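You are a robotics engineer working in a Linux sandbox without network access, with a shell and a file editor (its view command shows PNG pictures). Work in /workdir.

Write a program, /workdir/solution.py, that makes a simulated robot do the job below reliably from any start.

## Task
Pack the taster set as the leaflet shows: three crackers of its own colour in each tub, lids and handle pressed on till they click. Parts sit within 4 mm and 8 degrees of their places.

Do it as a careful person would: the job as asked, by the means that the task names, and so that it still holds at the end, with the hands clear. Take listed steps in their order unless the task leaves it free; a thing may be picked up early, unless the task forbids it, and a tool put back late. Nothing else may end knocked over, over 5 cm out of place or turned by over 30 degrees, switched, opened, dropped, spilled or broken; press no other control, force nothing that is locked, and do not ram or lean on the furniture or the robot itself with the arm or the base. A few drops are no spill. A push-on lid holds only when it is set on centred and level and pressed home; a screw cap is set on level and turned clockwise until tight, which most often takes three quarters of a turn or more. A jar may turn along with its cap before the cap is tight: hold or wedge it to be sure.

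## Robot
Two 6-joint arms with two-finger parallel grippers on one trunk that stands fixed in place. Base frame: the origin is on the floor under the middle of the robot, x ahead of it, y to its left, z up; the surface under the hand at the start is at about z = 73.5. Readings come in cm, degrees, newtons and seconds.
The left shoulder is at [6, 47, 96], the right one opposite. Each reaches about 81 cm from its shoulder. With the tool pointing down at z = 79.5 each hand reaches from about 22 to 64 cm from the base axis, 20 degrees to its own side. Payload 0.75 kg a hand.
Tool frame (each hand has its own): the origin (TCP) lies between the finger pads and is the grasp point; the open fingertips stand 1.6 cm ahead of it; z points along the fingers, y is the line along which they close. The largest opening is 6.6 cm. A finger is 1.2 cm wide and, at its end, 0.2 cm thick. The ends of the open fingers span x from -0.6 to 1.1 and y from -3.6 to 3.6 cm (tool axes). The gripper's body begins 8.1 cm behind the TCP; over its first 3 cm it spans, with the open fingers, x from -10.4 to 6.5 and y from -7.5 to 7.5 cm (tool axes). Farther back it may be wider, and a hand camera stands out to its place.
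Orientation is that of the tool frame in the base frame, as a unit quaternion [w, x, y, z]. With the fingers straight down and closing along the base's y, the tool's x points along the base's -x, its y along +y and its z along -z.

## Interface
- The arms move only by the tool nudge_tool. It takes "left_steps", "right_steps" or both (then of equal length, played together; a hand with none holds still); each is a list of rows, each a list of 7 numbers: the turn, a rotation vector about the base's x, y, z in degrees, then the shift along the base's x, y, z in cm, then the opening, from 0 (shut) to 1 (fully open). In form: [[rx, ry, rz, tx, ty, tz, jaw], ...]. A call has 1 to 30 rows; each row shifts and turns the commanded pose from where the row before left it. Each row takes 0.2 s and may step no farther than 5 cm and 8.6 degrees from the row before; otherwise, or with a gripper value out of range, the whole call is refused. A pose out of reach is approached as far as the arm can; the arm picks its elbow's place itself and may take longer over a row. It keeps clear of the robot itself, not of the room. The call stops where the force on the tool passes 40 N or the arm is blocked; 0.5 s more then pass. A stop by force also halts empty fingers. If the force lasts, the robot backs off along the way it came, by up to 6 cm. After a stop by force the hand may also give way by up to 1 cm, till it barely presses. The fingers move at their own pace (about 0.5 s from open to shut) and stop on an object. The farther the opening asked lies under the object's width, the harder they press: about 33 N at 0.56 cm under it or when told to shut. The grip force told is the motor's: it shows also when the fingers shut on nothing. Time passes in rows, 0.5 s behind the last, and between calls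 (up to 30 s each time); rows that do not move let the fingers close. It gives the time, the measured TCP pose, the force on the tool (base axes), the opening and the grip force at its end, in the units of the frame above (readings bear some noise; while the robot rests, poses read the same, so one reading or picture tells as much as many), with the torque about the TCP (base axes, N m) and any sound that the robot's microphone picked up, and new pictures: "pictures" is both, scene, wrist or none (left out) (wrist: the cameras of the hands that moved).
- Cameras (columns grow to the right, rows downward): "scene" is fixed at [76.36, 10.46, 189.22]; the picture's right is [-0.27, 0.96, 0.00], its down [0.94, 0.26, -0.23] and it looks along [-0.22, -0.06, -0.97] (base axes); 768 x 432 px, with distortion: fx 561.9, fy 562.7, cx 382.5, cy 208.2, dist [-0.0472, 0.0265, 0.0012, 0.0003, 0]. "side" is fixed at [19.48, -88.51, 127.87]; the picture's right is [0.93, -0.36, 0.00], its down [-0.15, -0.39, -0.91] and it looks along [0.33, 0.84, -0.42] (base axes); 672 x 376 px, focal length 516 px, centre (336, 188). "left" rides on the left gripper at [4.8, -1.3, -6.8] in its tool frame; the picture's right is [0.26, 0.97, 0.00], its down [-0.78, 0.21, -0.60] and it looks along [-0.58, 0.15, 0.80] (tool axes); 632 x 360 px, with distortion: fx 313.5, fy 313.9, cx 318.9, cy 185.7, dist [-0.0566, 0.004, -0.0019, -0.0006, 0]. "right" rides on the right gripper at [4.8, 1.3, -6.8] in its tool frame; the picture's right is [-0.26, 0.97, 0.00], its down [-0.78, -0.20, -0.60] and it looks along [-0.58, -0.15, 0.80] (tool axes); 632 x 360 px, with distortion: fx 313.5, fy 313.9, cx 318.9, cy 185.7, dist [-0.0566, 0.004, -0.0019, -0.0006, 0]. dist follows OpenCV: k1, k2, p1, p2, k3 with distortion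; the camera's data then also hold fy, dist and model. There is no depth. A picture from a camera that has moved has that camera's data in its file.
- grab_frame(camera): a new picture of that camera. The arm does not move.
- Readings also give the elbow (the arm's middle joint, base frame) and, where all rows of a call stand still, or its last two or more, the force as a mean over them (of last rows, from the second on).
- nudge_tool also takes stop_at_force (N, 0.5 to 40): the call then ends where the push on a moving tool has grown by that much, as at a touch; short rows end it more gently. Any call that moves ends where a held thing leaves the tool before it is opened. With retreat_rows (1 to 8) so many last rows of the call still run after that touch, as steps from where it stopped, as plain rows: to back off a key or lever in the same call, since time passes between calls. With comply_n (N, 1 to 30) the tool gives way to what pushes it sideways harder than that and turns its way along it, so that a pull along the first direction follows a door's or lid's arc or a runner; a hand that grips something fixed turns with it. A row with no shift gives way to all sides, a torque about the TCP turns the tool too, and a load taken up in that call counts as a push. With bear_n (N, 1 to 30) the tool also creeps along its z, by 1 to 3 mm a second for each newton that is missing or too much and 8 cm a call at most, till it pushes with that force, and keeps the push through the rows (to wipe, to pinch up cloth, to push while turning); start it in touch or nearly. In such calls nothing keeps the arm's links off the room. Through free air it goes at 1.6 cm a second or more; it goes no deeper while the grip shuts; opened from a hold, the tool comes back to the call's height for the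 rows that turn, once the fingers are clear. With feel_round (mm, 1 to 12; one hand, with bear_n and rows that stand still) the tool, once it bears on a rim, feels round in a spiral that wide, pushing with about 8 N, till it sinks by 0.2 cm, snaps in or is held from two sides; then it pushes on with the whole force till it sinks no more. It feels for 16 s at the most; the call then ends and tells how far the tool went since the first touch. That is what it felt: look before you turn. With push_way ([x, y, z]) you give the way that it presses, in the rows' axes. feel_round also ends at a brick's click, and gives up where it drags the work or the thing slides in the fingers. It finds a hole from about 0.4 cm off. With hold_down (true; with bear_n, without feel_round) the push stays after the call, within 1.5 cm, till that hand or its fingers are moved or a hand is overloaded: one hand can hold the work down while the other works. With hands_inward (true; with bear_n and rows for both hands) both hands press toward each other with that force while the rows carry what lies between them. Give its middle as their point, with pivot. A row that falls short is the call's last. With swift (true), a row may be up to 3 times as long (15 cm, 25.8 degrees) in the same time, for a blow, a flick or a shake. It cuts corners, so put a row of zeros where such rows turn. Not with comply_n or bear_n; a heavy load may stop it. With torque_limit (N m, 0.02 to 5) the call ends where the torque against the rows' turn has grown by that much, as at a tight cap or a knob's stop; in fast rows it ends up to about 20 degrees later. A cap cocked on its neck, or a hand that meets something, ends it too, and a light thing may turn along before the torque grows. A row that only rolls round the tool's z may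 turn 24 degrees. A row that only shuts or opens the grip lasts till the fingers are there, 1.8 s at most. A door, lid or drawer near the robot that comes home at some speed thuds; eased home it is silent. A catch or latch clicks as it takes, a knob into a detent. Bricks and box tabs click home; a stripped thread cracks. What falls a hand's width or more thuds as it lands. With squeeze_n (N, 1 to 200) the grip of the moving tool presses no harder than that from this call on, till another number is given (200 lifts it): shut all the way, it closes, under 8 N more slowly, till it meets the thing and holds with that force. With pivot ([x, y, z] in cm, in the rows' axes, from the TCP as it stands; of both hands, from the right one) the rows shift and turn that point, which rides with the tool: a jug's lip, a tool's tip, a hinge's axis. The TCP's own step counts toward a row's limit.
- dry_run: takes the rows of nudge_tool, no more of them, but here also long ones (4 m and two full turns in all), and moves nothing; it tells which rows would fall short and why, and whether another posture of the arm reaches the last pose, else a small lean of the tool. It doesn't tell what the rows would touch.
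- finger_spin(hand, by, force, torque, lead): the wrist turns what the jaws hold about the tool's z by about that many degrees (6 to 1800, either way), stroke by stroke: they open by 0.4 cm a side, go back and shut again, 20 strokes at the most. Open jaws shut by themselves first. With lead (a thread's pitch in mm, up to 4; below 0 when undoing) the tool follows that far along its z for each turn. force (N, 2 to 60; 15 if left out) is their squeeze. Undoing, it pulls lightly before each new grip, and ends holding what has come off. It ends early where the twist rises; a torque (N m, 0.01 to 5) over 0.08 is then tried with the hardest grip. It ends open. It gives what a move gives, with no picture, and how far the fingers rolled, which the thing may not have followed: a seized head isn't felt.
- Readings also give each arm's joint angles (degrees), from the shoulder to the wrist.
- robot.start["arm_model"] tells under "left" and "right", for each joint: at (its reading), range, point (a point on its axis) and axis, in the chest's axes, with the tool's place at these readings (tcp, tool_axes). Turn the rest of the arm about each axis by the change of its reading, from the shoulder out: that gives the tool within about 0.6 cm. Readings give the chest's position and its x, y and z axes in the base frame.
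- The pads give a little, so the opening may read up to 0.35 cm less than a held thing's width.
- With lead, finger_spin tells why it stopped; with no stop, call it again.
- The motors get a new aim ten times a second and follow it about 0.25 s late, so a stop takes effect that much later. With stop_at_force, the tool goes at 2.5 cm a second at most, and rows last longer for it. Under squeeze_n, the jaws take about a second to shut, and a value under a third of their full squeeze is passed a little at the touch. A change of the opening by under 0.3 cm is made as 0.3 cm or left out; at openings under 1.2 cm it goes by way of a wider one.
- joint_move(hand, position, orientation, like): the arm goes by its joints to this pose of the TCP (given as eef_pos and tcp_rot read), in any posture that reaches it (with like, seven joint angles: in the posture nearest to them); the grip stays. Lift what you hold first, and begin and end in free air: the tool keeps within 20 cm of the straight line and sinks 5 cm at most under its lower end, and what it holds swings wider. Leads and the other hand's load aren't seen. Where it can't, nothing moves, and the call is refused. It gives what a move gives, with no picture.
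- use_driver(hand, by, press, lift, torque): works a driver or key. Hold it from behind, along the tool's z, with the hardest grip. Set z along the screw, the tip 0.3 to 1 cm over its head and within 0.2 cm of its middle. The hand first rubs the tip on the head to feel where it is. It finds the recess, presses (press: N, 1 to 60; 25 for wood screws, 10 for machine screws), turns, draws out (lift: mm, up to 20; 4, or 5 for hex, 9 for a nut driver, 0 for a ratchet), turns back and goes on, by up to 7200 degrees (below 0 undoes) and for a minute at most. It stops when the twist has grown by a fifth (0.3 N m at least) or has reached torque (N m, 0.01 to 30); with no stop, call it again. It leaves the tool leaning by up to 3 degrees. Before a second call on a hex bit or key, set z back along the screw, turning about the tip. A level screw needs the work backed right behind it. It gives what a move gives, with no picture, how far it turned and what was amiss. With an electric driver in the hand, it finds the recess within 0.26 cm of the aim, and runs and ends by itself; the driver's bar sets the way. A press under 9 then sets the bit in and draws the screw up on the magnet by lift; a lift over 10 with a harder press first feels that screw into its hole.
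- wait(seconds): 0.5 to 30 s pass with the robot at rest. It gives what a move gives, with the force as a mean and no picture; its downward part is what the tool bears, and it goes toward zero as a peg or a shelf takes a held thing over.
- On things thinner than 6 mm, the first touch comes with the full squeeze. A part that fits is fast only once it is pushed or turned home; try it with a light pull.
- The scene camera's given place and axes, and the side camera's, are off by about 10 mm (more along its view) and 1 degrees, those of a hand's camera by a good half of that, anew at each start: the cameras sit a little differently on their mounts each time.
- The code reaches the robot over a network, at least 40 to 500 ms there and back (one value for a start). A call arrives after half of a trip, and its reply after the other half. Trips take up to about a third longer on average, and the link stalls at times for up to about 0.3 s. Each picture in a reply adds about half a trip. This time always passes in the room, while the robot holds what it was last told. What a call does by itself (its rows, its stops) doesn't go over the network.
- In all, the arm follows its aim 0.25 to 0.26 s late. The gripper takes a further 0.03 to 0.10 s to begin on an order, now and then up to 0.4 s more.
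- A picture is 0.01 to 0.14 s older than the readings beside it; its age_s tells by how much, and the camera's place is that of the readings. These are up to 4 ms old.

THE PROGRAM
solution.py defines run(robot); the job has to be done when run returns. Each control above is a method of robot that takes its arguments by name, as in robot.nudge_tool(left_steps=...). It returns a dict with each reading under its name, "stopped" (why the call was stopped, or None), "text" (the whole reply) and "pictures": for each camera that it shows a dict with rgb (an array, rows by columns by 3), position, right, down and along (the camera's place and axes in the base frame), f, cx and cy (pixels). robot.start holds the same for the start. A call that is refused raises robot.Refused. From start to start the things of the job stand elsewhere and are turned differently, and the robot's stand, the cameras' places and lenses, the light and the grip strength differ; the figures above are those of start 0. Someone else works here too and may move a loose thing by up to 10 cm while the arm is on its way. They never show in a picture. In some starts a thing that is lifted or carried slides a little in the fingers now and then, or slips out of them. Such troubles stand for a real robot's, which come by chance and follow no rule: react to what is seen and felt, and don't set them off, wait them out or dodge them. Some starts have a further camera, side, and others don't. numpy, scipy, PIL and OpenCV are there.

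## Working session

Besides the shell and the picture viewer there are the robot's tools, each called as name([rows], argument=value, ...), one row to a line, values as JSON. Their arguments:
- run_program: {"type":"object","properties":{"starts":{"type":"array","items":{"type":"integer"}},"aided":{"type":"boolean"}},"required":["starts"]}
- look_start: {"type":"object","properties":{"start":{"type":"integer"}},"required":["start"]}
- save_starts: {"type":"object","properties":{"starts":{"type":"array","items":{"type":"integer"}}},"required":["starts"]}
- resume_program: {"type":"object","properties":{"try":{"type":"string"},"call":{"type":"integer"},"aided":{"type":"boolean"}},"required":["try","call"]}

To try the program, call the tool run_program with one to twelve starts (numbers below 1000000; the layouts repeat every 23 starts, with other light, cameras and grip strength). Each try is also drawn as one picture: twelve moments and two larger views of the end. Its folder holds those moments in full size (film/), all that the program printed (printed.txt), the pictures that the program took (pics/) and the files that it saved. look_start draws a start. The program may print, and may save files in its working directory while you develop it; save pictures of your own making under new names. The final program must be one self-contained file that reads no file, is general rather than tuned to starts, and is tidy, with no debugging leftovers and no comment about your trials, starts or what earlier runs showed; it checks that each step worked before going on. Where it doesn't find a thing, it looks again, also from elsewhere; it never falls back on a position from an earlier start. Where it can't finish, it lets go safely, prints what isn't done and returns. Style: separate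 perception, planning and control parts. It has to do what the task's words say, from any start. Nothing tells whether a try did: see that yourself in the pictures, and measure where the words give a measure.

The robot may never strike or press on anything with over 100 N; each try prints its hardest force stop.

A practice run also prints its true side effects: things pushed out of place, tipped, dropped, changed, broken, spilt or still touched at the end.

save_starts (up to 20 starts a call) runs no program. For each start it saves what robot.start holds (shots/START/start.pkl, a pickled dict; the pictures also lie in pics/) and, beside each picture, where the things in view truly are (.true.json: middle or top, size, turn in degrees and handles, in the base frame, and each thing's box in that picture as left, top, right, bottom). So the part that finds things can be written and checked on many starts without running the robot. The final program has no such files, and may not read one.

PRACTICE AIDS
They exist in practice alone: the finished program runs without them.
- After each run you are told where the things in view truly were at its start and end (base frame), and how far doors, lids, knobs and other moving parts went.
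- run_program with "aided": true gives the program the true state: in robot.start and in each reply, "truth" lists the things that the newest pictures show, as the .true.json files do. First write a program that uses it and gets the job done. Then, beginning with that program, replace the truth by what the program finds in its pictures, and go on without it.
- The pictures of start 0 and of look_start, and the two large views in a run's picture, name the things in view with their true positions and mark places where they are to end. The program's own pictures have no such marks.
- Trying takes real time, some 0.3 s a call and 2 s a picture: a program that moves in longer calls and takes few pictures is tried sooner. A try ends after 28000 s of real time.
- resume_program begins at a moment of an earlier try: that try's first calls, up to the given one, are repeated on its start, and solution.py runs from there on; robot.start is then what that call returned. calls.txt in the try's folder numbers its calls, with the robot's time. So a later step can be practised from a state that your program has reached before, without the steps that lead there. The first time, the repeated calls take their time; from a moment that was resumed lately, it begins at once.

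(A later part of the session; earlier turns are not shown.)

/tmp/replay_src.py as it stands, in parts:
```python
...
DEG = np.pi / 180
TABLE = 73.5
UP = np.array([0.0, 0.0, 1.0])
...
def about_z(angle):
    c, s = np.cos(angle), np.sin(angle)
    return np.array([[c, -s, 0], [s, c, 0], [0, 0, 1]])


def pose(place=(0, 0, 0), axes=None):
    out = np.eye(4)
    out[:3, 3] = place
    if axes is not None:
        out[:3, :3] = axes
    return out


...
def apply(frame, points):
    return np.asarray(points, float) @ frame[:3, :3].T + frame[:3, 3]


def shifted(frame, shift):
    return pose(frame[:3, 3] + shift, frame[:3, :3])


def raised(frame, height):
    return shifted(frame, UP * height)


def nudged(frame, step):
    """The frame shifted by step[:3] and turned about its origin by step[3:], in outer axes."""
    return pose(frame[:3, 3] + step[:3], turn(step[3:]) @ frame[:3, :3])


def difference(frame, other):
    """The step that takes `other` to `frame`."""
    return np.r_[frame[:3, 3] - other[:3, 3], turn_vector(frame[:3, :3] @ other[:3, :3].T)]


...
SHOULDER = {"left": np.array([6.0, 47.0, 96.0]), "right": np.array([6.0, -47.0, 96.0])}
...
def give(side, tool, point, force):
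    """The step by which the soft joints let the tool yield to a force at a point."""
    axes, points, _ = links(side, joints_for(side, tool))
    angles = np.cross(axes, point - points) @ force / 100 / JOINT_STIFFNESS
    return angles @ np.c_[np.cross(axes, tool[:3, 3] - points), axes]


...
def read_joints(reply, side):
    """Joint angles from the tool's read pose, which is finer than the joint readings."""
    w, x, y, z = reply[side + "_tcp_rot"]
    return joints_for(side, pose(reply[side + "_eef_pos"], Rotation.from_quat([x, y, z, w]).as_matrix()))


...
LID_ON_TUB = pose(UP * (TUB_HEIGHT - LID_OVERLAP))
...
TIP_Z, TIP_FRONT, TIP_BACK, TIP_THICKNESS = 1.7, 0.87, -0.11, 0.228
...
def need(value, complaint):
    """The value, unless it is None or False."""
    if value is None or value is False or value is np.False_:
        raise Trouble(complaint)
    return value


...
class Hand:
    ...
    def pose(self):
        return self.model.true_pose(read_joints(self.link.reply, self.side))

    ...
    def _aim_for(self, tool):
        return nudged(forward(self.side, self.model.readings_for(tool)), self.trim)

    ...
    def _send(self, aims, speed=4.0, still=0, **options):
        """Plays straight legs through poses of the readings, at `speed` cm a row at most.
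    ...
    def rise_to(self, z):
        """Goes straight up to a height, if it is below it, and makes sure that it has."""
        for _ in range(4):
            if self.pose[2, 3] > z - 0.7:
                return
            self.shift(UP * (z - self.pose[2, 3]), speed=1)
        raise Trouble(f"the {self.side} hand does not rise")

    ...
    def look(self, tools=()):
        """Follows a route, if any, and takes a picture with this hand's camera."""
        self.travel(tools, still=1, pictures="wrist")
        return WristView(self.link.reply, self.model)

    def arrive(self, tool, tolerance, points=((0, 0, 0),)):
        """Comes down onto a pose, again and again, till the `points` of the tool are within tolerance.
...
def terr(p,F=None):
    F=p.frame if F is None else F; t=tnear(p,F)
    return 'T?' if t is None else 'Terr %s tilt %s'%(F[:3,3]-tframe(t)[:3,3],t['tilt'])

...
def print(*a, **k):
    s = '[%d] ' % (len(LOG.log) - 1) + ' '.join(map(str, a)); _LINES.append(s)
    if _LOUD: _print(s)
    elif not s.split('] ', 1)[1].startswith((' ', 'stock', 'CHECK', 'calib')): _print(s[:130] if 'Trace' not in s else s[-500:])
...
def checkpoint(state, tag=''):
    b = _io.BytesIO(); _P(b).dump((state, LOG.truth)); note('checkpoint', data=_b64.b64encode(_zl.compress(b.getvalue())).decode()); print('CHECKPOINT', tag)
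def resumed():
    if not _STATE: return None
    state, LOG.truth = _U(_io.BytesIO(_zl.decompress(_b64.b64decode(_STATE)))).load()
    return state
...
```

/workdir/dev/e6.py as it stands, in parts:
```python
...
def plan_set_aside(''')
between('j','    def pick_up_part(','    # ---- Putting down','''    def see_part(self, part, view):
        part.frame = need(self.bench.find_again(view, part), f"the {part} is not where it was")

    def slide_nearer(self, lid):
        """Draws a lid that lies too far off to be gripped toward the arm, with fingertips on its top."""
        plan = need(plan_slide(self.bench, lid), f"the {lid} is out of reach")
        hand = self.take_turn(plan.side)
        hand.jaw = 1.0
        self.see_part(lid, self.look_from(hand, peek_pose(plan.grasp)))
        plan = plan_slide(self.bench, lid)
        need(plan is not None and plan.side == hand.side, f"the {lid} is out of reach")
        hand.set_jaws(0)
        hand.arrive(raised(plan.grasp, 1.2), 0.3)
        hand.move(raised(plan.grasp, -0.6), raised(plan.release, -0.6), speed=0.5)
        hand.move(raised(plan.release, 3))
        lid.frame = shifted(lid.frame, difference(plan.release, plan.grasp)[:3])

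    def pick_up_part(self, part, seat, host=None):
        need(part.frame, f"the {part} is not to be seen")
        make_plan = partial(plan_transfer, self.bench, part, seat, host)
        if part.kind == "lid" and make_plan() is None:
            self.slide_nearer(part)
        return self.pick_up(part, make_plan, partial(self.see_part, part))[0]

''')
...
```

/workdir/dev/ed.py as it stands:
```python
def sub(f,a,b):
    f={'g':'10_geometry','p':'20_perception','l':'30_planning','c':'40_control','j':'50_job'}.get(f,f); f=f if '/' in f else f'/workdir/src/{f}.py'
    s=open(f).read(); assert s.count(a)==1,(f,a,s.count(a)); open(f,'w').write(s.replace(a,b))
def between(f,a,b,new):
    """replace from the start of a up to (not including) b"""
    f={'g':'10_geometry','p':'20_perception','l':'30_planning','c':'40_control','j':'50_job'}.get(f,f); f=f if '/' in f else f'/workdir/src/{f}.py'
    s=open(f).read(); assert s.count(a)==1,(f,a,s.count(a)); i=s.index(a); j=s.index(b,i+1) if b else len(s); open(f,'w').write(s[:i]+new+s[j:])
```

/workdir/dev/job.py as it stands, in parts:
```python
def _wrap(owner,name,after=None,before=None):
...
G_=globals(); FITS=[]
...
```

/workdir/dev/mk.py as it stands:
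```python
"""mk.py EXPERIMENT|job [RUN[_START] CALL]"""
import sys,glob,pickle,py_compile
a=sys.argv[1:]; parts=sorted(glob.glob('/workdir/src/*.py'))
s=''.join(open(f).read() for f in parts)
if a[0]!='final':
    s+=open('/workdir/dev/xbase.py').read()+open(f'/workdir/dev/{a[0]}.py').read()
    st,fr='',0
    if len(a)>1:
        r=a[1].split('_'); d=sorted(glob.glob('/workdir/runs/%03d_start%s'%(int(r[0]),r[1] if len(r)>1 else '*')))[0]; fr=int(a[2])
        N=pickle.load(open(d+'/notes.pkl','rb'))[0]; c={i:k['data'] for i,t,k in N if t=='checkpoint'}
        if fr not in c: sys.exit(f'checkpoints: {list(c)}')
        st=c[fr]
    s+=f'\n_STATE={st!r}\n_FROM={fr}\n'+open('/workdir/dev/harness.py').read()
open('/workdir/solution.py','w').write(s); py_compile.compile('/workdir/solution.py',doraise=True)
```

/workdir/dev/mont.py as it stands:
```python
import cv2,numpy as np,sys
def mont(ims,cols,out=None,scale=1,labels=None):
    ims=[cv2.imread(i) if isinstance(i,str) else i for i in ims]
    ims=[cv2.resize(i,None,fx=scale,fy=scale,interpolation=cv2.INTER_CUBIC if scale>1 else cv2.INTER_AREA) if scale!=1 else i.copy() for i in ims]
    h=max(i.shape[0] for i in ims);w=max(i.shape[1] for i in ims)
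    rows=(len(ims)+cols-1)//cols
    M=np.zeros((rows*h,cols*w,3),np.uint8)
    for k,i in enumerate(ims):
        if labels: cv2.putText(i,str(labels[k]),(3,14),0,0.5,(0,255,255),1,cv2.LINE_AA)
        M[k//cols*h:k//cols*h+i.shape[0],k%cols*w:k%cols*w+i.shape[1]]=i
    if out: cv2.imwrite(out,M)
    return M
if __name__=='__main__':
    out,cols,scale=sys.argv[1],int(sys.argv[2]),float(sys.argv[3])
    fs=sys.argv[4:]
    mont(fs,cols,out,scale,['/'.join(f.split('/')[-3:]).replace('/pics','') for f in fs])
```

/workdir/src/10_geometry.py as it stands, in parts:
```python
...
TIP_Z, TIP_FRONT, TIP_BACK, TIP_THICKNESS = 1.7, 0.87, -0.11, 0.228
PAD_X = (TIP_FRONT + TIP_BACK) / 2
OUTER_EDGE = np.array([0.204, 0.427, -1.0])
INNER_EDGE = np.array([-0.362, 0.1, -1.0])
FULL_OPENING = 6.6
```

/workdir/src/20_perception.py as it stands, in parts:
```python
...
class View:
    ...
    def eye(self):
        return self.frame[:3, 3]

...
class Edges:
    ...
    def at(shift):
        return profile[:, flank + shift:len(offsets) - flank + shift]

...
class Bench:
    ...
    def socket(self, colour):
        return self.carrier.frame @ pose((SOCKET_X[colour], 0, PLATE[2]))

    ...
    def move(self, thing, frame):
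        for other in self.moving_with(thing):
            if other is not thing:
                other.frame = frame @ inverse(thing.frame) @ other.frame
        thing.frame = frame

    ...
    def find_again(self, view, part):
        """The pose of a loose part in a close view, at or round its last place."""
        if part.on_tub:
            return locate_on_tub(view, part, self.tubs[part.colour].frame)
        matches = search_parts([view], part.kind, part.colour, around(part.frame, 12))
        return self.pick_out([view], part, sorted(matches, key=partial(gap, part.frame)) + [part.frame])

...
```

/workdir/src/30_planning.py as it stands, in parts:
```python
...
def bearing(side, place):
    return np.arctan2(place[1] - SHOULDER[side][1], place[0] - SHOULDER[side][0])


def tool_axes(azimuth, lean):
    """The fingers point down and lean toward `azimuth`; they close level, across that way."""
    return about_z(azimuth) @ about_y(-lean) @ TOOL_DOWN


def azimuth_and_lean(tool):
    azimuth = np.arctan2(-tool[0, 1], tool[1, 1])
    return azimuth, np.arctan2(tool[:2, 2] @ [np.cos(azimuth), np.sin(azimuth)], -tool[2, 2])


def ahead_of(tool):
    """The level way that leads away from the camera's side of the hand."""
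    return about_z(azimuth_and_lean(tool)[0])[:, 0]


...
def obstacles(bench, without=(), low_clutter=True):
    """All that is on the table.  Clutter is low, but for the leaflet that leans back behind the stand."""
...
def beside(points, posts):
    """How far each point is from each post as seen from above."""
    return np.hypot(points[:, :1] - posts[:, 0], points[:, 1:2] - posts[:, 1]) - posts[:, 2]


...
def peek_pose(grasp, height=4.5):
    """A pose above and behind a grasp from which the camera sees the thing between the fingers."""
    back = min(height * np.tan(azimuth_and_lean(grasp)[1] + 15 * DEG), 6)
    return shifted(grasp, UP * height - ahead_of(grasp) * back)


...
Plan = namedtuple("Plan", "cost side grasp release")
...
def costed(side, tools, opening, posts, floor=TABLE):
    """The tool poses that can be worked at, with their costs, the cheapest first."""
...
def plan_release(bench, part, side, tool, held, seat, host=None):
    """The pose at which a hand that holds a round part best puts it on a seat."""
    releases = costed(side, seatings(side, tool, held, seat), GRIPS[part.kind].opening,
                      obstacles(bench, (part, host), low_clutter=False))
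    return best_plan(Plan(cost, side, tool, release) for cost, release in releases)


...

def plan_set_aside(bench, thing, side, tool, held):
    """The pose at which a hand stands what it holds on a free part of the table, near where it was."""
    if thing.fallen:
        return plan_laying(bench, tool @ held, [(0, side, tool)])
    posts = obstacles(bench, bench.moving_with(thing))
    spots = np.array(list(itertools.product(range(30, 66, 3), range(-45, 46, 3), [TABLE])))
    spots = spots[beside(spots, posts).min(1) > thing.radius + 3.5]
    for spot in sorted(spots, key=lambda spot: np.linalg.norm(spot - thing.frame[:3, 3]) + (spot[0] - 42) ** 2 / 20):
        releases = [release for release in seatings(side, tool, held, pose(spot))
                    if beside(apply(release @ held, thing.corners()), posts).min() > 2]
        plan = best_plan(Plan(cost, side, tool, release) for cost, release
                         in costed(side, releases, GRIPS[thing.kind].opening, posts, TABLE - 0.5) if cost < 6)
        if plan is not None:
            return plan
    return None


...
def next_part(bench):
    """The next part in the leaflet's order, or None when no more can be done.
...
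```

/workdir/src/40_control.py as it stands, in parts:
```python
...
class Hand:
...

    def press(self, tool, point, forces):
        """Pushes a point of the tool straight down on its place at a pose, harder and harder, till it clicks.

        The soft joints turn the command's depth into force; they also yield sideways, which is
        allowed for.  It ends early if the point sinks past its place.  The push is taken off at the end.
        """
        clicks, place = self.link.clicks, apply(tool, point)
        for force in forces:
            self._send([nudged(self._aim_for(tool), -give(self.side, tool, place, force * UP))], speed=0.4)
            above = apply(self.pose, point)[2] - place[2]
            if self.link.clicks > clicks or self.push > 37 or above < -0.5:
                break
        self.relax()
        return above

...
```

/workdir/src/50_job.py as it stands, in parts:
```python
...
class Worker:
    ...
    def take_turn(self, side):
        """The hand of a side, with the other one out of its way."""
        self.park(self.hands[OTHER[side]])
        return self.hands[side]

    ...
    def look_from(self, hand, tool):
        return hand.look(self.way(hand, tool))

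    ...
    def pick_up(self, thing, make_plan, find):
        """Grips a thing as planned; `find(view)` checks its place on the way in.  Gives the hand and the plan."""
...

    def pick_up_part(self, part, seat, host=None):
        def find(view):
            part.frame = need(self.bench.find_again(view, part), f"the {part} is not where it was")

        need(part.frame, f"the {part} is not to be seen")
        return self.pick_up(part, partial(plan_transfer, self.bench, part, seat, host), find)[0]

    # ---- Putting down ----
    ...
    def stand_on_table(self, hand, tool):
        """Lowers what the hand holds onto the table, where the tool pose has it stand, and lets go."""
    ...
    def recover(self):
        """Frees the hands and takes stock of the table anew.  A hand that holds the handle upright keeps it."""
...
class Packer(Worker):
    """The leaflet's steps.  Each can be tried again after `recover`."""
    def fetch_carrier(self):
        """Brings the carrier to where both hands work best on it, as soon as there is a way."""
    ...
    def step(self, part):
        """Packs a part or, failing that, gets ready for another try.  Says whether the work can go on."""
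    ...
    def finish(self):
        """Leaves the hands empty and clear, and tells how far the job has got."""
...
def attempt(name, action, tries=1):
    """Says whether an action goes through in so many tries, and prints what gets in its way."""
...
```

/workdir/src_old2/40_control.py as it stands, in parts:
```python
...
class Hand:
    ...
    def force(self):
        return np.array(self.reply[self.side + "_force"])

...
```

```bash
cd /workdir && cp -r src src_053 && python - <<'EOF'
import sys; sys.path.insert(0,'dev')
from ed import *
sub('g','''PAD_X = (TIP_FRONT + TIP_BACK) / 2
''','''PAD_X = (TIP_FRONT + TIP_BACK) / 2
TIP_EDGE = (TIP_FRONT, 0, TIP_Z)
''')
sub('l','''def plan_set_aside(''','''def plan_drag(bench, lid):
    """How the edge of shut fingertips gets farthest onto a lid that lies beyond any grip, and draws it in."""
    side, posts = "left" if lid.frame[1, 3] > 0 else "right", obstacles(bench, [lid], low_clutter=False)
    for short, lean in itertools.product(np.arange(0, lid.radius - 0.4, 0.1), np.arange(40, 55, 2) * DEG):
        axes = tool_axes(bearing(side, lid.frame[:3, 3]), lean)
        away = ahead_of(axes)
        tool = pose(apply(lid.frame, UP * lid.height) - short * away - axes @ TIP_EDGE, axes)
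        if costed(side, [tool], 0.0, posts):
            return Plan(short, side, tool, shifted(tool, -7 * away))
    return None


def plan_set_aside(''')
sub('c','''    def press(self, tool, point, forces):
        """Pushes a point of the tool straight down on its place at a pose, harder and harder, till it clicks.

        The soft joints turn the command's depth into force; they also yield sideways, which is
        allowed for.  It ends early if the point sinks past its place.  The push is taken off at the end.
        """
''','''    def bear(self, tool, point, force):
        """Goes to a pose at which a point of the tool pushes straight down with a force.

        The soft joints turn the command's depth into force; they also yield sideways, which is allowed for.
        """
        self._send([nudged(self._aim_for(tool), -give(self.side, tool, apply(tool, point), force * UP))], speed=0.4)

    def press(self, tool, point, forces):
        """Bears on a point of the tool, harder and harder, till it clicks.

        It ends early if the point sinks past its place.  The push is taken off at the end.
        """
''')
sub('c','''            self._send([nudged(self._aim_for(tool), -give(self.side, tool, place, force * UP))], speed=0.4)
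''','''            self.bear(tool, point, force)
''')
sub('j','''    def pick_up_part(self, part, seat, host=None):
        def find(view):
            part.frame = need(self.bench.find_again(view, part), f"the {part} is not where it was")

        need(part.frame, f"the {part} is not to be seen")
        return self.pick_up(part, partial(plan_transfer, self.bench, part, seat, host), find)[0]
''','''    def see_part(self, part, view):
        part.frame = need(self.bench.find_again(view, part), f"the {part} is not where it was")

    def drag_nearer(self, lid):
        """Draws a lid toward the arm under shut fingertips."""
        plan = need(plan_drag(self.bench, lid), f"the {lid} is out of reach")
        hand = self.take_turn(plan.side)
        self.see_part(lid, self.look_from(hand, peek_pose(plan.grasp)))
        plan = need(plan_drag(self.bench, lid), f"the {lid} is out of reach")
        hand.jaw = 0.0
        hand.arrive(raised(plan.grasp, 0.7), 0.15, [TIP_EDGE])
        hand.bear(plan.grasp, TIP_EDGE, 3)
        hand.bear(plan.release, TIP_EDGE, 3)
        hand.move(raised(plan.release, 3), speed=1)
        hand.jaw = 1.0
        self.see_part(lid, hand.look([peek_pose(plan.release)]))

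    def pick_up_part(self, part, seat, host=None):
        make_plan = partial(plan_transfer, self.bench, part, seat, host)
        need(part.frame, f"the {part} is not to be seen")
        if part.kind == "lid" and part.failures and not part.on_tub and make_plan() is None:
            self.drag_nearer(part)
        return self.pick_up(part, make_plan, partial(self.see_part, part))[0]
''')
EOF
cat dev/xbase.py | head -40; cat dev/x15.py | tail -30
```

```text
def dd(a,b): return difference(a,b)*np.r_[1,1,1,[57.3]*3]
def tframe(t): return standing(*t['centre'][:2],t['yaw']*DEG,t['foot_top_z'][0])
def tname(p): return {'tub':p.colour+' taster tub','lid':p.colour+' taster lid','cracker':p.colour+' wheel cracker','carrier':'pink tub carrier','handle':'pink carrier handle'}.get(p.kind,'?')
def tnear(p,F=None):
    F=p.frame if F is None else F
    ts=[t for t in LOG.newest if t['name']==tname(p)]
    return min(ts,key=lambda t:np.linalg.norm(tframe(t)[:3,3]-F[:3,3])) if ts and F is not None else None
def terr(p,F=None):
    F=p.frame if F is None else F; t=tnear(p,F)
    return 'T?' if t is None else 'Terr %s tilt %s'%(F[:3,3]-tframe(t)[:3,3],t['tilt'])
        checkpoint(job,str(p)); going=job.step(p); job.bench._c=p.colour; inside(job.bench)
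    job.finish()
def _fallen(r,s,views,guesses,tw):
    t=[t for t in LOG.newest if 'handle' in t['name'] and 'pink' in t['name']]
    note('fallen',ids=[v.id for v in views],guesses=guesses,found=r,twist=tw)
    print('  fallen',None if r is None else (apply(r,UP*5.97),round(heading(r)/DEG),round(tilt(r)/DEG),round(np.arcsin(r[2,0])/DEG),dd(r,guesses[0])),' '.join('(%d %.2f)'%(f.agreeing,f.share) for f in FITS[-len(guesses):]),[(t['centre'],t['yaw'],t['tilt']) for t in t])
_wrap(G_,'locate_fallen_handle',_fallen)
for n in('plan_raising','plan_relaying'): _wrap(G_,n,lambda r,s,b,n=n:(print('  '+n,r is not None),_plan(r,s)))

DROPS=[]; BUSY=[]
_wrap(Worker,'stand_on_table',lambda *a:BUSY.clear(),lambda *a:BUSY.append(1))
_run0=run
def run(robot):
    g=np.random.default_rng(int(abs(sum(robot.start['left_eef_pos']))*1000))
    DROPS.extend(PLAN_ or [('leg',round(g.uniform(0,.5),2)),[('leg',round(g.uniform(.4,1),2)),('bar',round(g.uniform(0,1),2)),('bar',1)][g.integers(3)]])
    _run0(robot)
_travel=Hand.travel
def _drop(h):
    print('DROP',DROPS.pop(0),(h.pose@h.held)[:3,3])
    h.link.call('nudge_tool',**{h.side+'_steps':[[0]*6+[1]]*6}); h.load=None; h.jaw=1; h.aim=h.command=h.reading
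    raise Trouble('injected drop')
def travel(h,tools,**k):
    if DROPS and not BUSY and h.load is not None and h.load.kind=='handle' and len(tools)>2:
        leg=abs(inverse(h.held)[0,3])>BOSS_X/2; kind,share=DROPS[0]
        if kind==('leg' if leg else 'bar'):
            n=int(round(share*len(tools)))
            if n: _travel(h,tools[:n])
            _drop(h)
    return _travel(h,tools,**k)
Hand.travel=travel
```

```bash
cd /workdir && cat > dev/x16.py <<'EOF'
exec(open('/workdir/dev/job.py').read()) if 0 else None
EOF
python - <<'EOF'
s=open('/workdir/dev/job.py').read()
s+='''
_fm=find_mount
def find_mount(reply,side): return _fm(reply,side) if side in (reply.get('pictures') or {}) else None
def _bear(r,s,h,tool,point,force):
    if force==3: print('!! bear',apply(h.pose,point)-apply(tool,point),LOG.log[-1][2][h.side+'_force'],(read_joints(LOG.log[-1][2],h.side)/DEG).round(1))
_wrap(Hand,'bear',_bear)
_wrap(G_,'plan_drag',lambda r,s,b,l:print('!! drag r %.1f'%np.linalg.norm(l.frame[:2,3]-SHOULDER['right'][:2]),r and (round(r.cost,1),round(azimuth_and_lean(r.grasp)[1]/DEG))))
def _dn(r,s,j,l): print('!! dragged to r %.1f'%np.linalg.norm(l.frame[:2,3]-SHOULDER['right'][:2]),terr(l))
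_wrap(Worker,'drag_nearer',_dn)
'''
open('/workdir/dev/x16.py','w').write(s+'''
def run(robot):
    job=Packer(robot); b=job.bench
    def mark(*a,**k):
        for p in b.parts:
            if p.kind!='lid' or p.colour=='green':
                p.packed=True
                p.frame=b.socket(p.colour)@(LID_ON_TUB if p.kind=='lid' else np.eye(4))
    _wrap(Worker,'calibrate',mark,mark)
    going=attempt("Getting ready",job.get_ready,2)
    while going and (p:=next_part(job.bench)) is not None:
        checkpoint(job,str(p)); going=job.step(p)
    job.finish()
''')
open('/workdir/dev/x17.py','w').write(s+'''
def run(robot):
    job=Packer(robot); b=job.bench
    attempt("Getting ready",job.get_ready,2); job.fetch_carrier()
    for tub in b.tubs.values(): job.step(tub)
    g=np.random.default_rng(int(abs(sum(robot.start['left_eef_pos']))*1000))
    for lid in sorted(b.lids.values(),key=lambda l:-l.frame[0,3]):
        def test():
            tub=b.tubs[lid.colour]; away=about_z(g.uniform(0,12)*DEG)[:,0]; base=np.r_[SHOULDER['right'][:2],TABLE]
            spot=pose(base+66*away)
            if beside(np.array([base+r*away for r in (60,66,72)]),obstacles(b,[lid],False)).min()<4: print('!! no room'); return
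            h=job.pick_up_part(lid,spot); h.rise_to(TABLE+8)
            job.stand_on_table(h,plan_release(b,lid,'right',h.pose,h.held,spot).release); h.rise_to(TABLE+6)
            axes=tool_axes(np.arctan2(away[1],away[0]),50*DEG); at=lambda r,z:pose(base+r*away+z*UP-axes@TIP_EDGE,axes)
            h.jaw=0.25; h.move(at(62,5)); h.arrive(at(62,0.45),0.2); h.move(at(g.uniform(72.2,73.3),0.5),speed=0.6); h.move(at(68,4)); h.jaw=1
            lid.failures=1; job.recover(); job.step(lid)
        attempt('test',test)
    job.finish()
''')
EOF
python dev/mk.py x16
```

```text
(no output)
```

resume_program(try="054_start870263", call=269, aided=true)

```text
start 870263: the program ran to its end; ended at 795 s after 139 calls; force stops 0; side effects: none; picture: runs/055_start870263/film.png
truly, at the start (base frame, cm): pink tub carrier middle [54.8, -3.5, 74.7], turned -84.0 degrees; green taster tub middle [35.3, -21.6, 77.1], turned -74.0 degrees; green wheel cracker middle [41.3, 29.0, 74.7], turned -130.0 degrees; green wheel cracker middle [47.7, 17.7, 74.7], turned 142.0 degrees; green wheel cracker middle [51.8, 35.1, 74.7], turned -86.0 degrees; orange taster tub middle [50.1, -41.8, 77.1], turned 57.0 degrees; orange wheel cracker middle [42.3, 17.5, 74.7], turned -94.0 degrees; orange wheel cracker middle [46.5, 34.8, 74.7], turned 89.0 degrees; orange wheel cracker middle [52.7, 23.9, 74.7], turned 72.0 degrees; red taster tub middle [40.9, -8.6, 77.1], turned 153.0 degrees; red wheel cracker middle [40.8, 34.0, 74.7], turned 86.0 degrees; red wheel cracker middle [47.2, 23.7, 74.7], turned -12.0 degrees; red wheel cracker middle [52.1, 29.3, 74.7], turned 175.0 degrees; green taster lid middle [61.2, -40.7, 74.1], turned -93.0 degrees; orange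 taster lid middle [73.7, -29.4, 74.1], turned -171.0 degrees; red taster lid middle [55.3, -28.4, 74.1], turned -123.0 degrees
truly, at the end (base frame, cm): pink tub carrier middle [30.9, 3.3, 74.7], turned -90.0 degrees; green taster tub middle [31.0, 10.5, 77.8], turned -12.0 degrees; green wheel cracker middle [30.4, 11.2, 77.6], turned -159.0 degrees; green wheel cracker middle [30.6, 10.8, 75.4], turned 177.0 degrees; green wheel cracker middle [31.2, 9.5, 77.4], turned -147.0 degrees; orange taster tub middle [30.9, 3.4, 77.8], turned 114.0 degrees; orange wheel cracker middle [31.1, 2.9, 75.4], turned -112.0 degrees; orange wheel cracker middle [31.0, 2.5, 78.7], turned 29.0 degrees; orange wheel cracker middle [30.7, 4.1, 77.1], turned -15.0 degrees; red taster tub middle [30.9, -3.8, 77.8], turned 165.0 degrees; red wheel cracker middle [30.4, -4.7, 78.1], turned 13.0 degrees; red wheel cracker middle [30.7, -4.3, 75.4], turned -45.0 degrees; red wheel cracker middle [31.2, -3.1, 77.0], turned -154.0 degrees; green taster lid middle [31.0, 10.5, 81.2], turned -33.0 degrees; orange taster lid middle [80.1, -30.1, 74.1], turned -171.0 degrees; red taster lid middle [30.9, -3.8, 81.2], turned -84.0 degrees
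[28] Packing the orange lid: there is no way to move the orange lid.
[56] !! bear [-0.06  0.05  0.08] [-3.8, -6.8, 10.2] [58.6 37.2 79.7  4.  62.7 -5.5]
[65] !! drag r 76.1 (np.float64(2.2), 52)
[66] !! drag r 76.1 (np.float64(2.2), 52)
[68] !! bear [ 0.14 -0.03  0.12] [-15.9, -3.0, 9.3] [11.6 68.9 46.   3.8 12.7 -5.6]
[69] !! bear [-0.27 -0.05 -0.75] [15.6, 2.9, -8.6] [ 11.6  55.   77.4 178.9   3.  179.2]
[71] !! dragged to r 76.4 Terr [0.35 0.02 0.22] tilt 0
[71] Packing the orange lid: there is no way to move the orange lid.
[89] !! drag r 76.0 (np.float64(2.1), 52)
[90] !! drag r 76.1 (np.float64(2.2), 52)
[92] !! bear [ 0.07 -0.14  0.07] [-7.6, -0.7, 7.4] [11.6 68.8 45.9  3.4 13.1 -5.8]
[93] !! bear [-0.21 -0.11 -0.79] [16.0, 2.3, -6.8] [  11.7   55.1   77.1 -175.2    2.8  173.2]
[95] !! dragged to r 76.3 Terr [0.24 0.01 0.25] tilt 0
[95] Packing the orange lid: there is no way to move the orange lid.
[113] !! drag r 76.0 (np.float64(2.0), 52)
[114] !! drag r 76.1 (np.float64(2.2), 52)
[116] !! bear [-0.   -0.15  0.09] [-7.5, -0.9, 7.6] [11.6 68.5 46.7  2.5 12.5 -4.2]
[117] !! bear [-0.24 -0.15 -0.81] [15.3, 0.1, -9.1] [  11.7   55.1   77.5 -170.7    3.4  168.7]
[119] !! dragged to r 76.4 Terr [0.37 0.01 0.21] tilt 0
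[119] Packing the orange lid: there is no way to move the orange lid.
[139] Not done. Not packed: orange lid, pink handle.
[139] real s 275 cpu 22
```

```bash
cd /workdir && python - <<'EOF'
import sys; sys.path.insert(0,'dev')
from ed import *
between('l','def plan_drag(','def plan_set_aside(','''def plan_drag(bench, lid):
    """How the edge of shut fingertips gets farthest onto a lid that lies beyond any grip, and draws it in."""
    def bearing_on(short, lean):
        axes = tool_axes(bearing(side, lid.frame[:3, 3]), lean)
        return pose(apply(lid.frame, UP * lid.height) - short * ahead_of(axes) - axes @ TIP_EDGE, axes)

    side, posts = "left" if lid.frame[1, 3] > 0 else "right", obstacles(bench, [lid], low_clutter=False)
    for short, lean in itertools.product(np.arange(0, lid.radius - 0.4, 0.1), np.arange(40, 55, 2) * DEG):
        if costed(side, [bearing_on(short, lean)], 0.0, posts):
            return Plan(short, side, bearing_on(short, lean), bearing_on(short + 6, lean - 20 * DEG))
    return None


''')
s=open('dev/x16.py').read()
s=s[:s.rindex('def run(robot):')]+'''
def run(robot):
    job=resumed(); job.link.reply=robot.start; b=job.bench; lid=b.lids['orange']; h=job.take_turn('right')
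    for force in (3,6,10):
        plan=plan_drag(b,lid); job.see_part(lid,job.look_from(h,peek_pose(plan.grasp))); plan=plan_drag(b,lid)
        if plan.cost<.5: break
        h.jaw=0.0; h.arrive(raised(plan.grasp,0.7),0.15,[TIP_EDGE]); h.bear(plan.grasp,TIP_EDGE,0.); print('!! zero',apply(h.pose,TIP_EDGE)-apply(plan.grasp,TIP_EDGE))
        for s in (0,.05,.1,.2,.4,1):
            T=nudged(plan.grasp,s*difference(plan.release,plan.grasp)); h.bear(T,TIP_EDGE,force+.001); h._send([],still=1,pictures='wrist')
            t=[t for t in LOG.log[-1][2].get('truth',[]) if t['name']=='orange taster lid']
            print('!!',force,s,apply(h.pose,TIP_EDGE),(apply(h.pose,TIP_EDGE)-apply(T,TIP_EDGE))[2].round(2),[(x['centre'],x['tilt']) for x in t],(read_joints(LOG.log[-1][2],'right')/DEG).round(1)[[1,4]])
        h.move(raised(plan.release,3),speed=1); h.jaw=1.0
        job.see_part(lid,h.look([peek_pose(plan.release)]))
'''
open('dev/x18.py','w').write(s)
EOF
grep CHECKPOINT runs/055_*/dbg.txt
```

```text
[28] CHECKPOINT orange lid
[45] CHECKPOINT red lid
[65] CHECKPOINT orange lid
[89] CHECKPOINT orange lid
[113] CHECKPOINT orange lid
```

```bash
cd /workdir && wc -l runs/055_*/calls.txt; sed -n '268,272p;333,336p' runs/055_*/calls.txt; python dev/mk.py x18 55 65
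```

```text
408 runs/055_start870263/calls.txt
268 480.4 s nudge_tool
269 481.2 s joint_move
270 482.0 s joint_move
271 482.8 s nudge_tool
272 483.9 s joint_move
333 612.6 s nudge_tool
334 613.8 s nudge_tool
335 619.0 s nudge_tool
336 622.3 s nudge_tool
```

resume_program(try="055_start870263", call=334, aided=true)

```text
start 870263: the program ran to its end; ended at 694 s after 54 calls; force stops 0; side effects: none; picture: runs/056_start870263/film.png
truly, at the start (base frame, cm): pink tub carrier middle [54.8, -3.5, 74.7], turned -84.0 degrees; green taster tub middle [35.3, -21.6, 77.1], turned -74.0 degrees; green wheel cracker middle [41.3, 29.0, 74.7], turned -130.0 degrees; green wheel cracker middle [47.7, 17.7, 74.7], turned 142.0 degrees; green wheel cracker middle [51.8, 35.1, 74.7], turned -86.0 degrees; orange taster tub middle [50.1, -41.8, 77.1], turned 57.0 degrees; orange wheel cracker middle [42.3, 17.5, 74.7], turned -94.0 degrees; orange wheel cracker middle [46.5, 34.8, 74.7], turned 89.0 degrees; orange wheel cracker middle [52.7, 23.9, 74.7], turned 72.0 degrees; red taster tub middle [40.9, -8.6, 77.1], turned 153.0 degrees; red wheel cracker middle [40.8, 34.0, 74.7], turned 86.0 degrees; red wheel cracker middle [47.2, 23.7, 74.7], turned -12.0 degrees; red wheel cracker middle [52.1, 29.3, 74.7], turned 175.0 degrees; green taster lid middle [61.2, -40.7, 74.1], turned -93.0 degrees; orange taster lid middle [73.7, -29.4, 74.1], turned -171.0 degrees; red taster lid middle [55.3, -28.4, 74.1], turned -123.0 degrees
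truly, at the end (base frame, cm): pink tub carrier middle [30.9, 3.3, 74.7], turned -90.0 degrees; green taster tub middle [31.0, 10.5, 77.8], turned -12.0 degrees; green wheel cracker middle [30.4, 11.2, 77.6], turned -159.0 degrees; green wheel cracker middle [30.6, 10.8, 75.4], turned 177.0 degrees; orange taster tub middle [30.9, 3.4, 77.8], turned 114.0 degrees; orange wheel cracker middle [31.0, 2.5, 78.7], turned 29.0 degrees; orange wheel cracker middle [30.7, 4.1, 77.1], turned -15.0 degrees; red taster tub middle [30.9, -3.8, 77.8], turned 165.0 degrees; red wheel cracker middle [30.4, -4.7, 78.1], turned 13.0 degrees; red wheel cracker middle [30.7, -4.3, 75.4], turned -45.0 degrees; red wheel cracker middle [31.2, -3.1, 77.0], turned -154.0 degrees; green taster lid middle [31.0, 10.5, 81.2], turned -33.0 degrees; orange taster lid middle [80.2, -30.1, 74.1], turned -170.0 degrees; red taster lid middle [30.9, -3.8, 81.2], turned -84.0 degrees; pink carrier handle middle [65.6, 1.3, 80.2], turned -89.0 degrees; white wheel cracker middle [41.5, 22.9, 74.7], turned 48.0 degrees
[65] !! drag r 76.1 (np.float64(2.2), 52)
[66] !! drag r 76.1 (np.float64(2.2), 52)
[69] !! zero [0.11 0.12 0.21]
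[71] !! 3 0 [ 78.08 -30.12  74.5 ] 0.08 [([80.1, -30.1, 74.1], 0)] [69.  12.8]
[73] !! 3 0.05 [ 77.67 -30.29  74.54] 0.12 [([80.1, -30.1, 74.1], 0)] [68.  13.7]
[75] !! 3 0.1 [ 77.44 -30.42  74.53] 0.12 [([80.1, -30.1, 74.1], 0)] [67.8 15.3]
[77] !! 3 0.2 [ 76.49 -30.64  73.56] -0.84 [([80.1, -30.1, 74.1], 0)] [67.3 17.2]
[79] !! 3 0.4 [ 75.15 -30.86  73.37] -1.02 [([80.1, -30.1, 74.1], 0)] [65.5 20.7]
[81] !! 3 1 [ 71.47 -31.64  73.39] -1.03 [([80.1, -30.1, 74.1], 0)] [62.5 35.7]
[83] !! drag r 76.0 (np.float64(2.1), 52)
[84] !! drag r 76.1 (np.float64(2.2), 52)
[87] !! zero [0.01 0.05 0.14]
[89] !! 6 0 [ 77.94 -30.37  74.5 ] 0.08 [([80.1, -30.1, 74.1], 0)] [68.4 12.1]
[91] !! 6 0.05 [ 77.49 -30.53  74.53] 0.11 [([80.1, -30.1, 74.1], 0)] [67.5 13.7]
[93] !! 6 0.1 [ 76.95 -30.67  74.  ] -0.41 [([80.1, -30.1, 74.1], 0)] [67.3 15.1]
[95] !! 6 0.2 [ 76.24 -30.83  73.41] -1.0 [([80.1, -30.1, 74.1], 0)] [66.9 16.9]
[97] !! 6 0.4 [ 74.99 -31.1   73.38] -1.02 [([80.1, -30.1, 74.1], 0)] [65.1 21.3]
[99] !! 6 1 [ 71.34 -31.87  73.38] -1.04 [([80.1, -30.1, 74.1], 0)] [62.2 35.7]
[101] !! drag r 76.0 (np.float64(2.1), 52)
[102] !! drag r 76.1 (np.float64(2.2), 52)
[105] !! zero [-0.03  0.13  0.1 ]
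[107] !! 10 0 [ 77.97 -30.36  74.49] -0.0 [([80.1, -30.1, 74.1], 0)] [68.7 13.3]
[109] !! 10 0.05 [ 77.6  -30.46  74.48] -0.0 [([80.1, -30.1, 74.1], 0)] [68.1 14.9]
[111] !! 10 0.1 [ 77.29 -30.63  74.36] -0.12 [([80.1, -30.1, 74.1], 0)] [67.6 15.6]
[113] !! 10 0.2 [ 76.28 -30.76  73.4 ] -1.08 [([80.2, -30.1, 74.1], 0)] [67.2 18.1]
[115] !! 10 0.4 [ 74.96 -31.08  73.37] -1.09 [([80.2, -30.1, 74.1], 0)] [65.3 22. ]
[117] !! 10 1 [ 71.53 -31.8   73.37] -1.12 [([80.2, -30.1, 74.1], 0)] [62.6 35.8]
[119] real s 76 cpu 2
```

```bash
cd /workdir && rm -rf src_drag && mv src src_drag && cp -r src_053 src && python dev/mk.py final && cmp solution.py runs/054_start870263/solution.py && echo same && python dev/lint.py; ls runs/054_start871276/pics | grep png | tr '\n' ' ' | cut -c300-900; echo; ls runs/054_start873302/pics | grep png | tr '\n' ' ' | cut -c300-900; grep joint_move runs/054_start871276/calls.txt runs/054_start873302/calls.txt
```

```text
same
0_right.png 031_right.png 033_right.png 036_left.png 039_left.png 050_left.png 051_left.png 053_left.png 054_left.png 057_right.png 058_right.png 059_right.png 061_right.png 062_right.png 063_right.png 066_left.png 068_right.png 070_right.png 071_right.png 073_right.png 075_left.png 077_left.png 078_left.png 081_right.png 084_right.png 089_right.png 097_right.png 101_right.png 103_right.png 104_right.png 108_right.png 112_right.png 119_right.png 122_right.png 125_right.png 126_right.png 128_right.png 135_right.png 138_right.png 142_right.png 144_right.png 146_left.png 149_left.png 153_left.png 

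9_right.png 031_right.png 032_right.png 035_left.png 040_left.png 042_left.png 043_left.png 044_left.png 047_right.png 048_right.png 050_right.png 051_right.png 052_right.png 054_right.png 057_left.png 060_right.png 063_left.png 065_left.png 075_left.png 076_left.png 077_left.png 079_left.png 081_right.png 083_right.png 084_right.png 085_right.png 088_right.png 092_right.png 096_right.png 099_right.png 101_right.png 102_right.png 105_right.png 109_right.png 113_right.png 116_right.png 118_right.png 119_right.png 122_right.png 126_right.png 130_right.png 133_right.png 135_right.png 138_left.png 
runs/054_start871276/calls.txt:1 1.6 s joint_move
runs/054_start871276/calls.txt:2 4.0 s joint_move
runs/054_start871276/calls.txt:36 91.3 s joint_move
runs/054_start871276/calls.txt:378 720.5 s joint_move
runs/054_start873302/calls.txt:1 1.7 s joint_move
runs/054_start873302/calls.txt:2 3.5 s joint_move
runs/054_start873302/calls.txt:29 78.8 s joint_move
runs/054_start873302/calls.txt:374 696.5 s joint_move
```

```bash
cd /workdir && python dev/mont.py v/a.png 4 0.6 runs/054_start871276/pics/{036_left,039_left,050_left,066_left}.png runs/054_start873302/pics/{024_right,035_left,040_left,057_left}.png 2>&1 | tail -1 || true; sed -n 26,37p runs/054_start871276/calls.txt | tr '\n' ';'
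```

```text
26 73.5 s nudge_tool;27 75.2 s nudge_tool;28 75.9 s nudge_tool;29 77.4 s nudge_tool;30 78.4 s nudge_tool;31 79.4 s nudge_tool;32 84.2 s nudge_tool;33 85.6 s nudge_tool;34 86.8 s nudge_tool;35 90.4 s nudge_tool;36 91.3 s joint_move;37 93.5 s nudge_tool;
```

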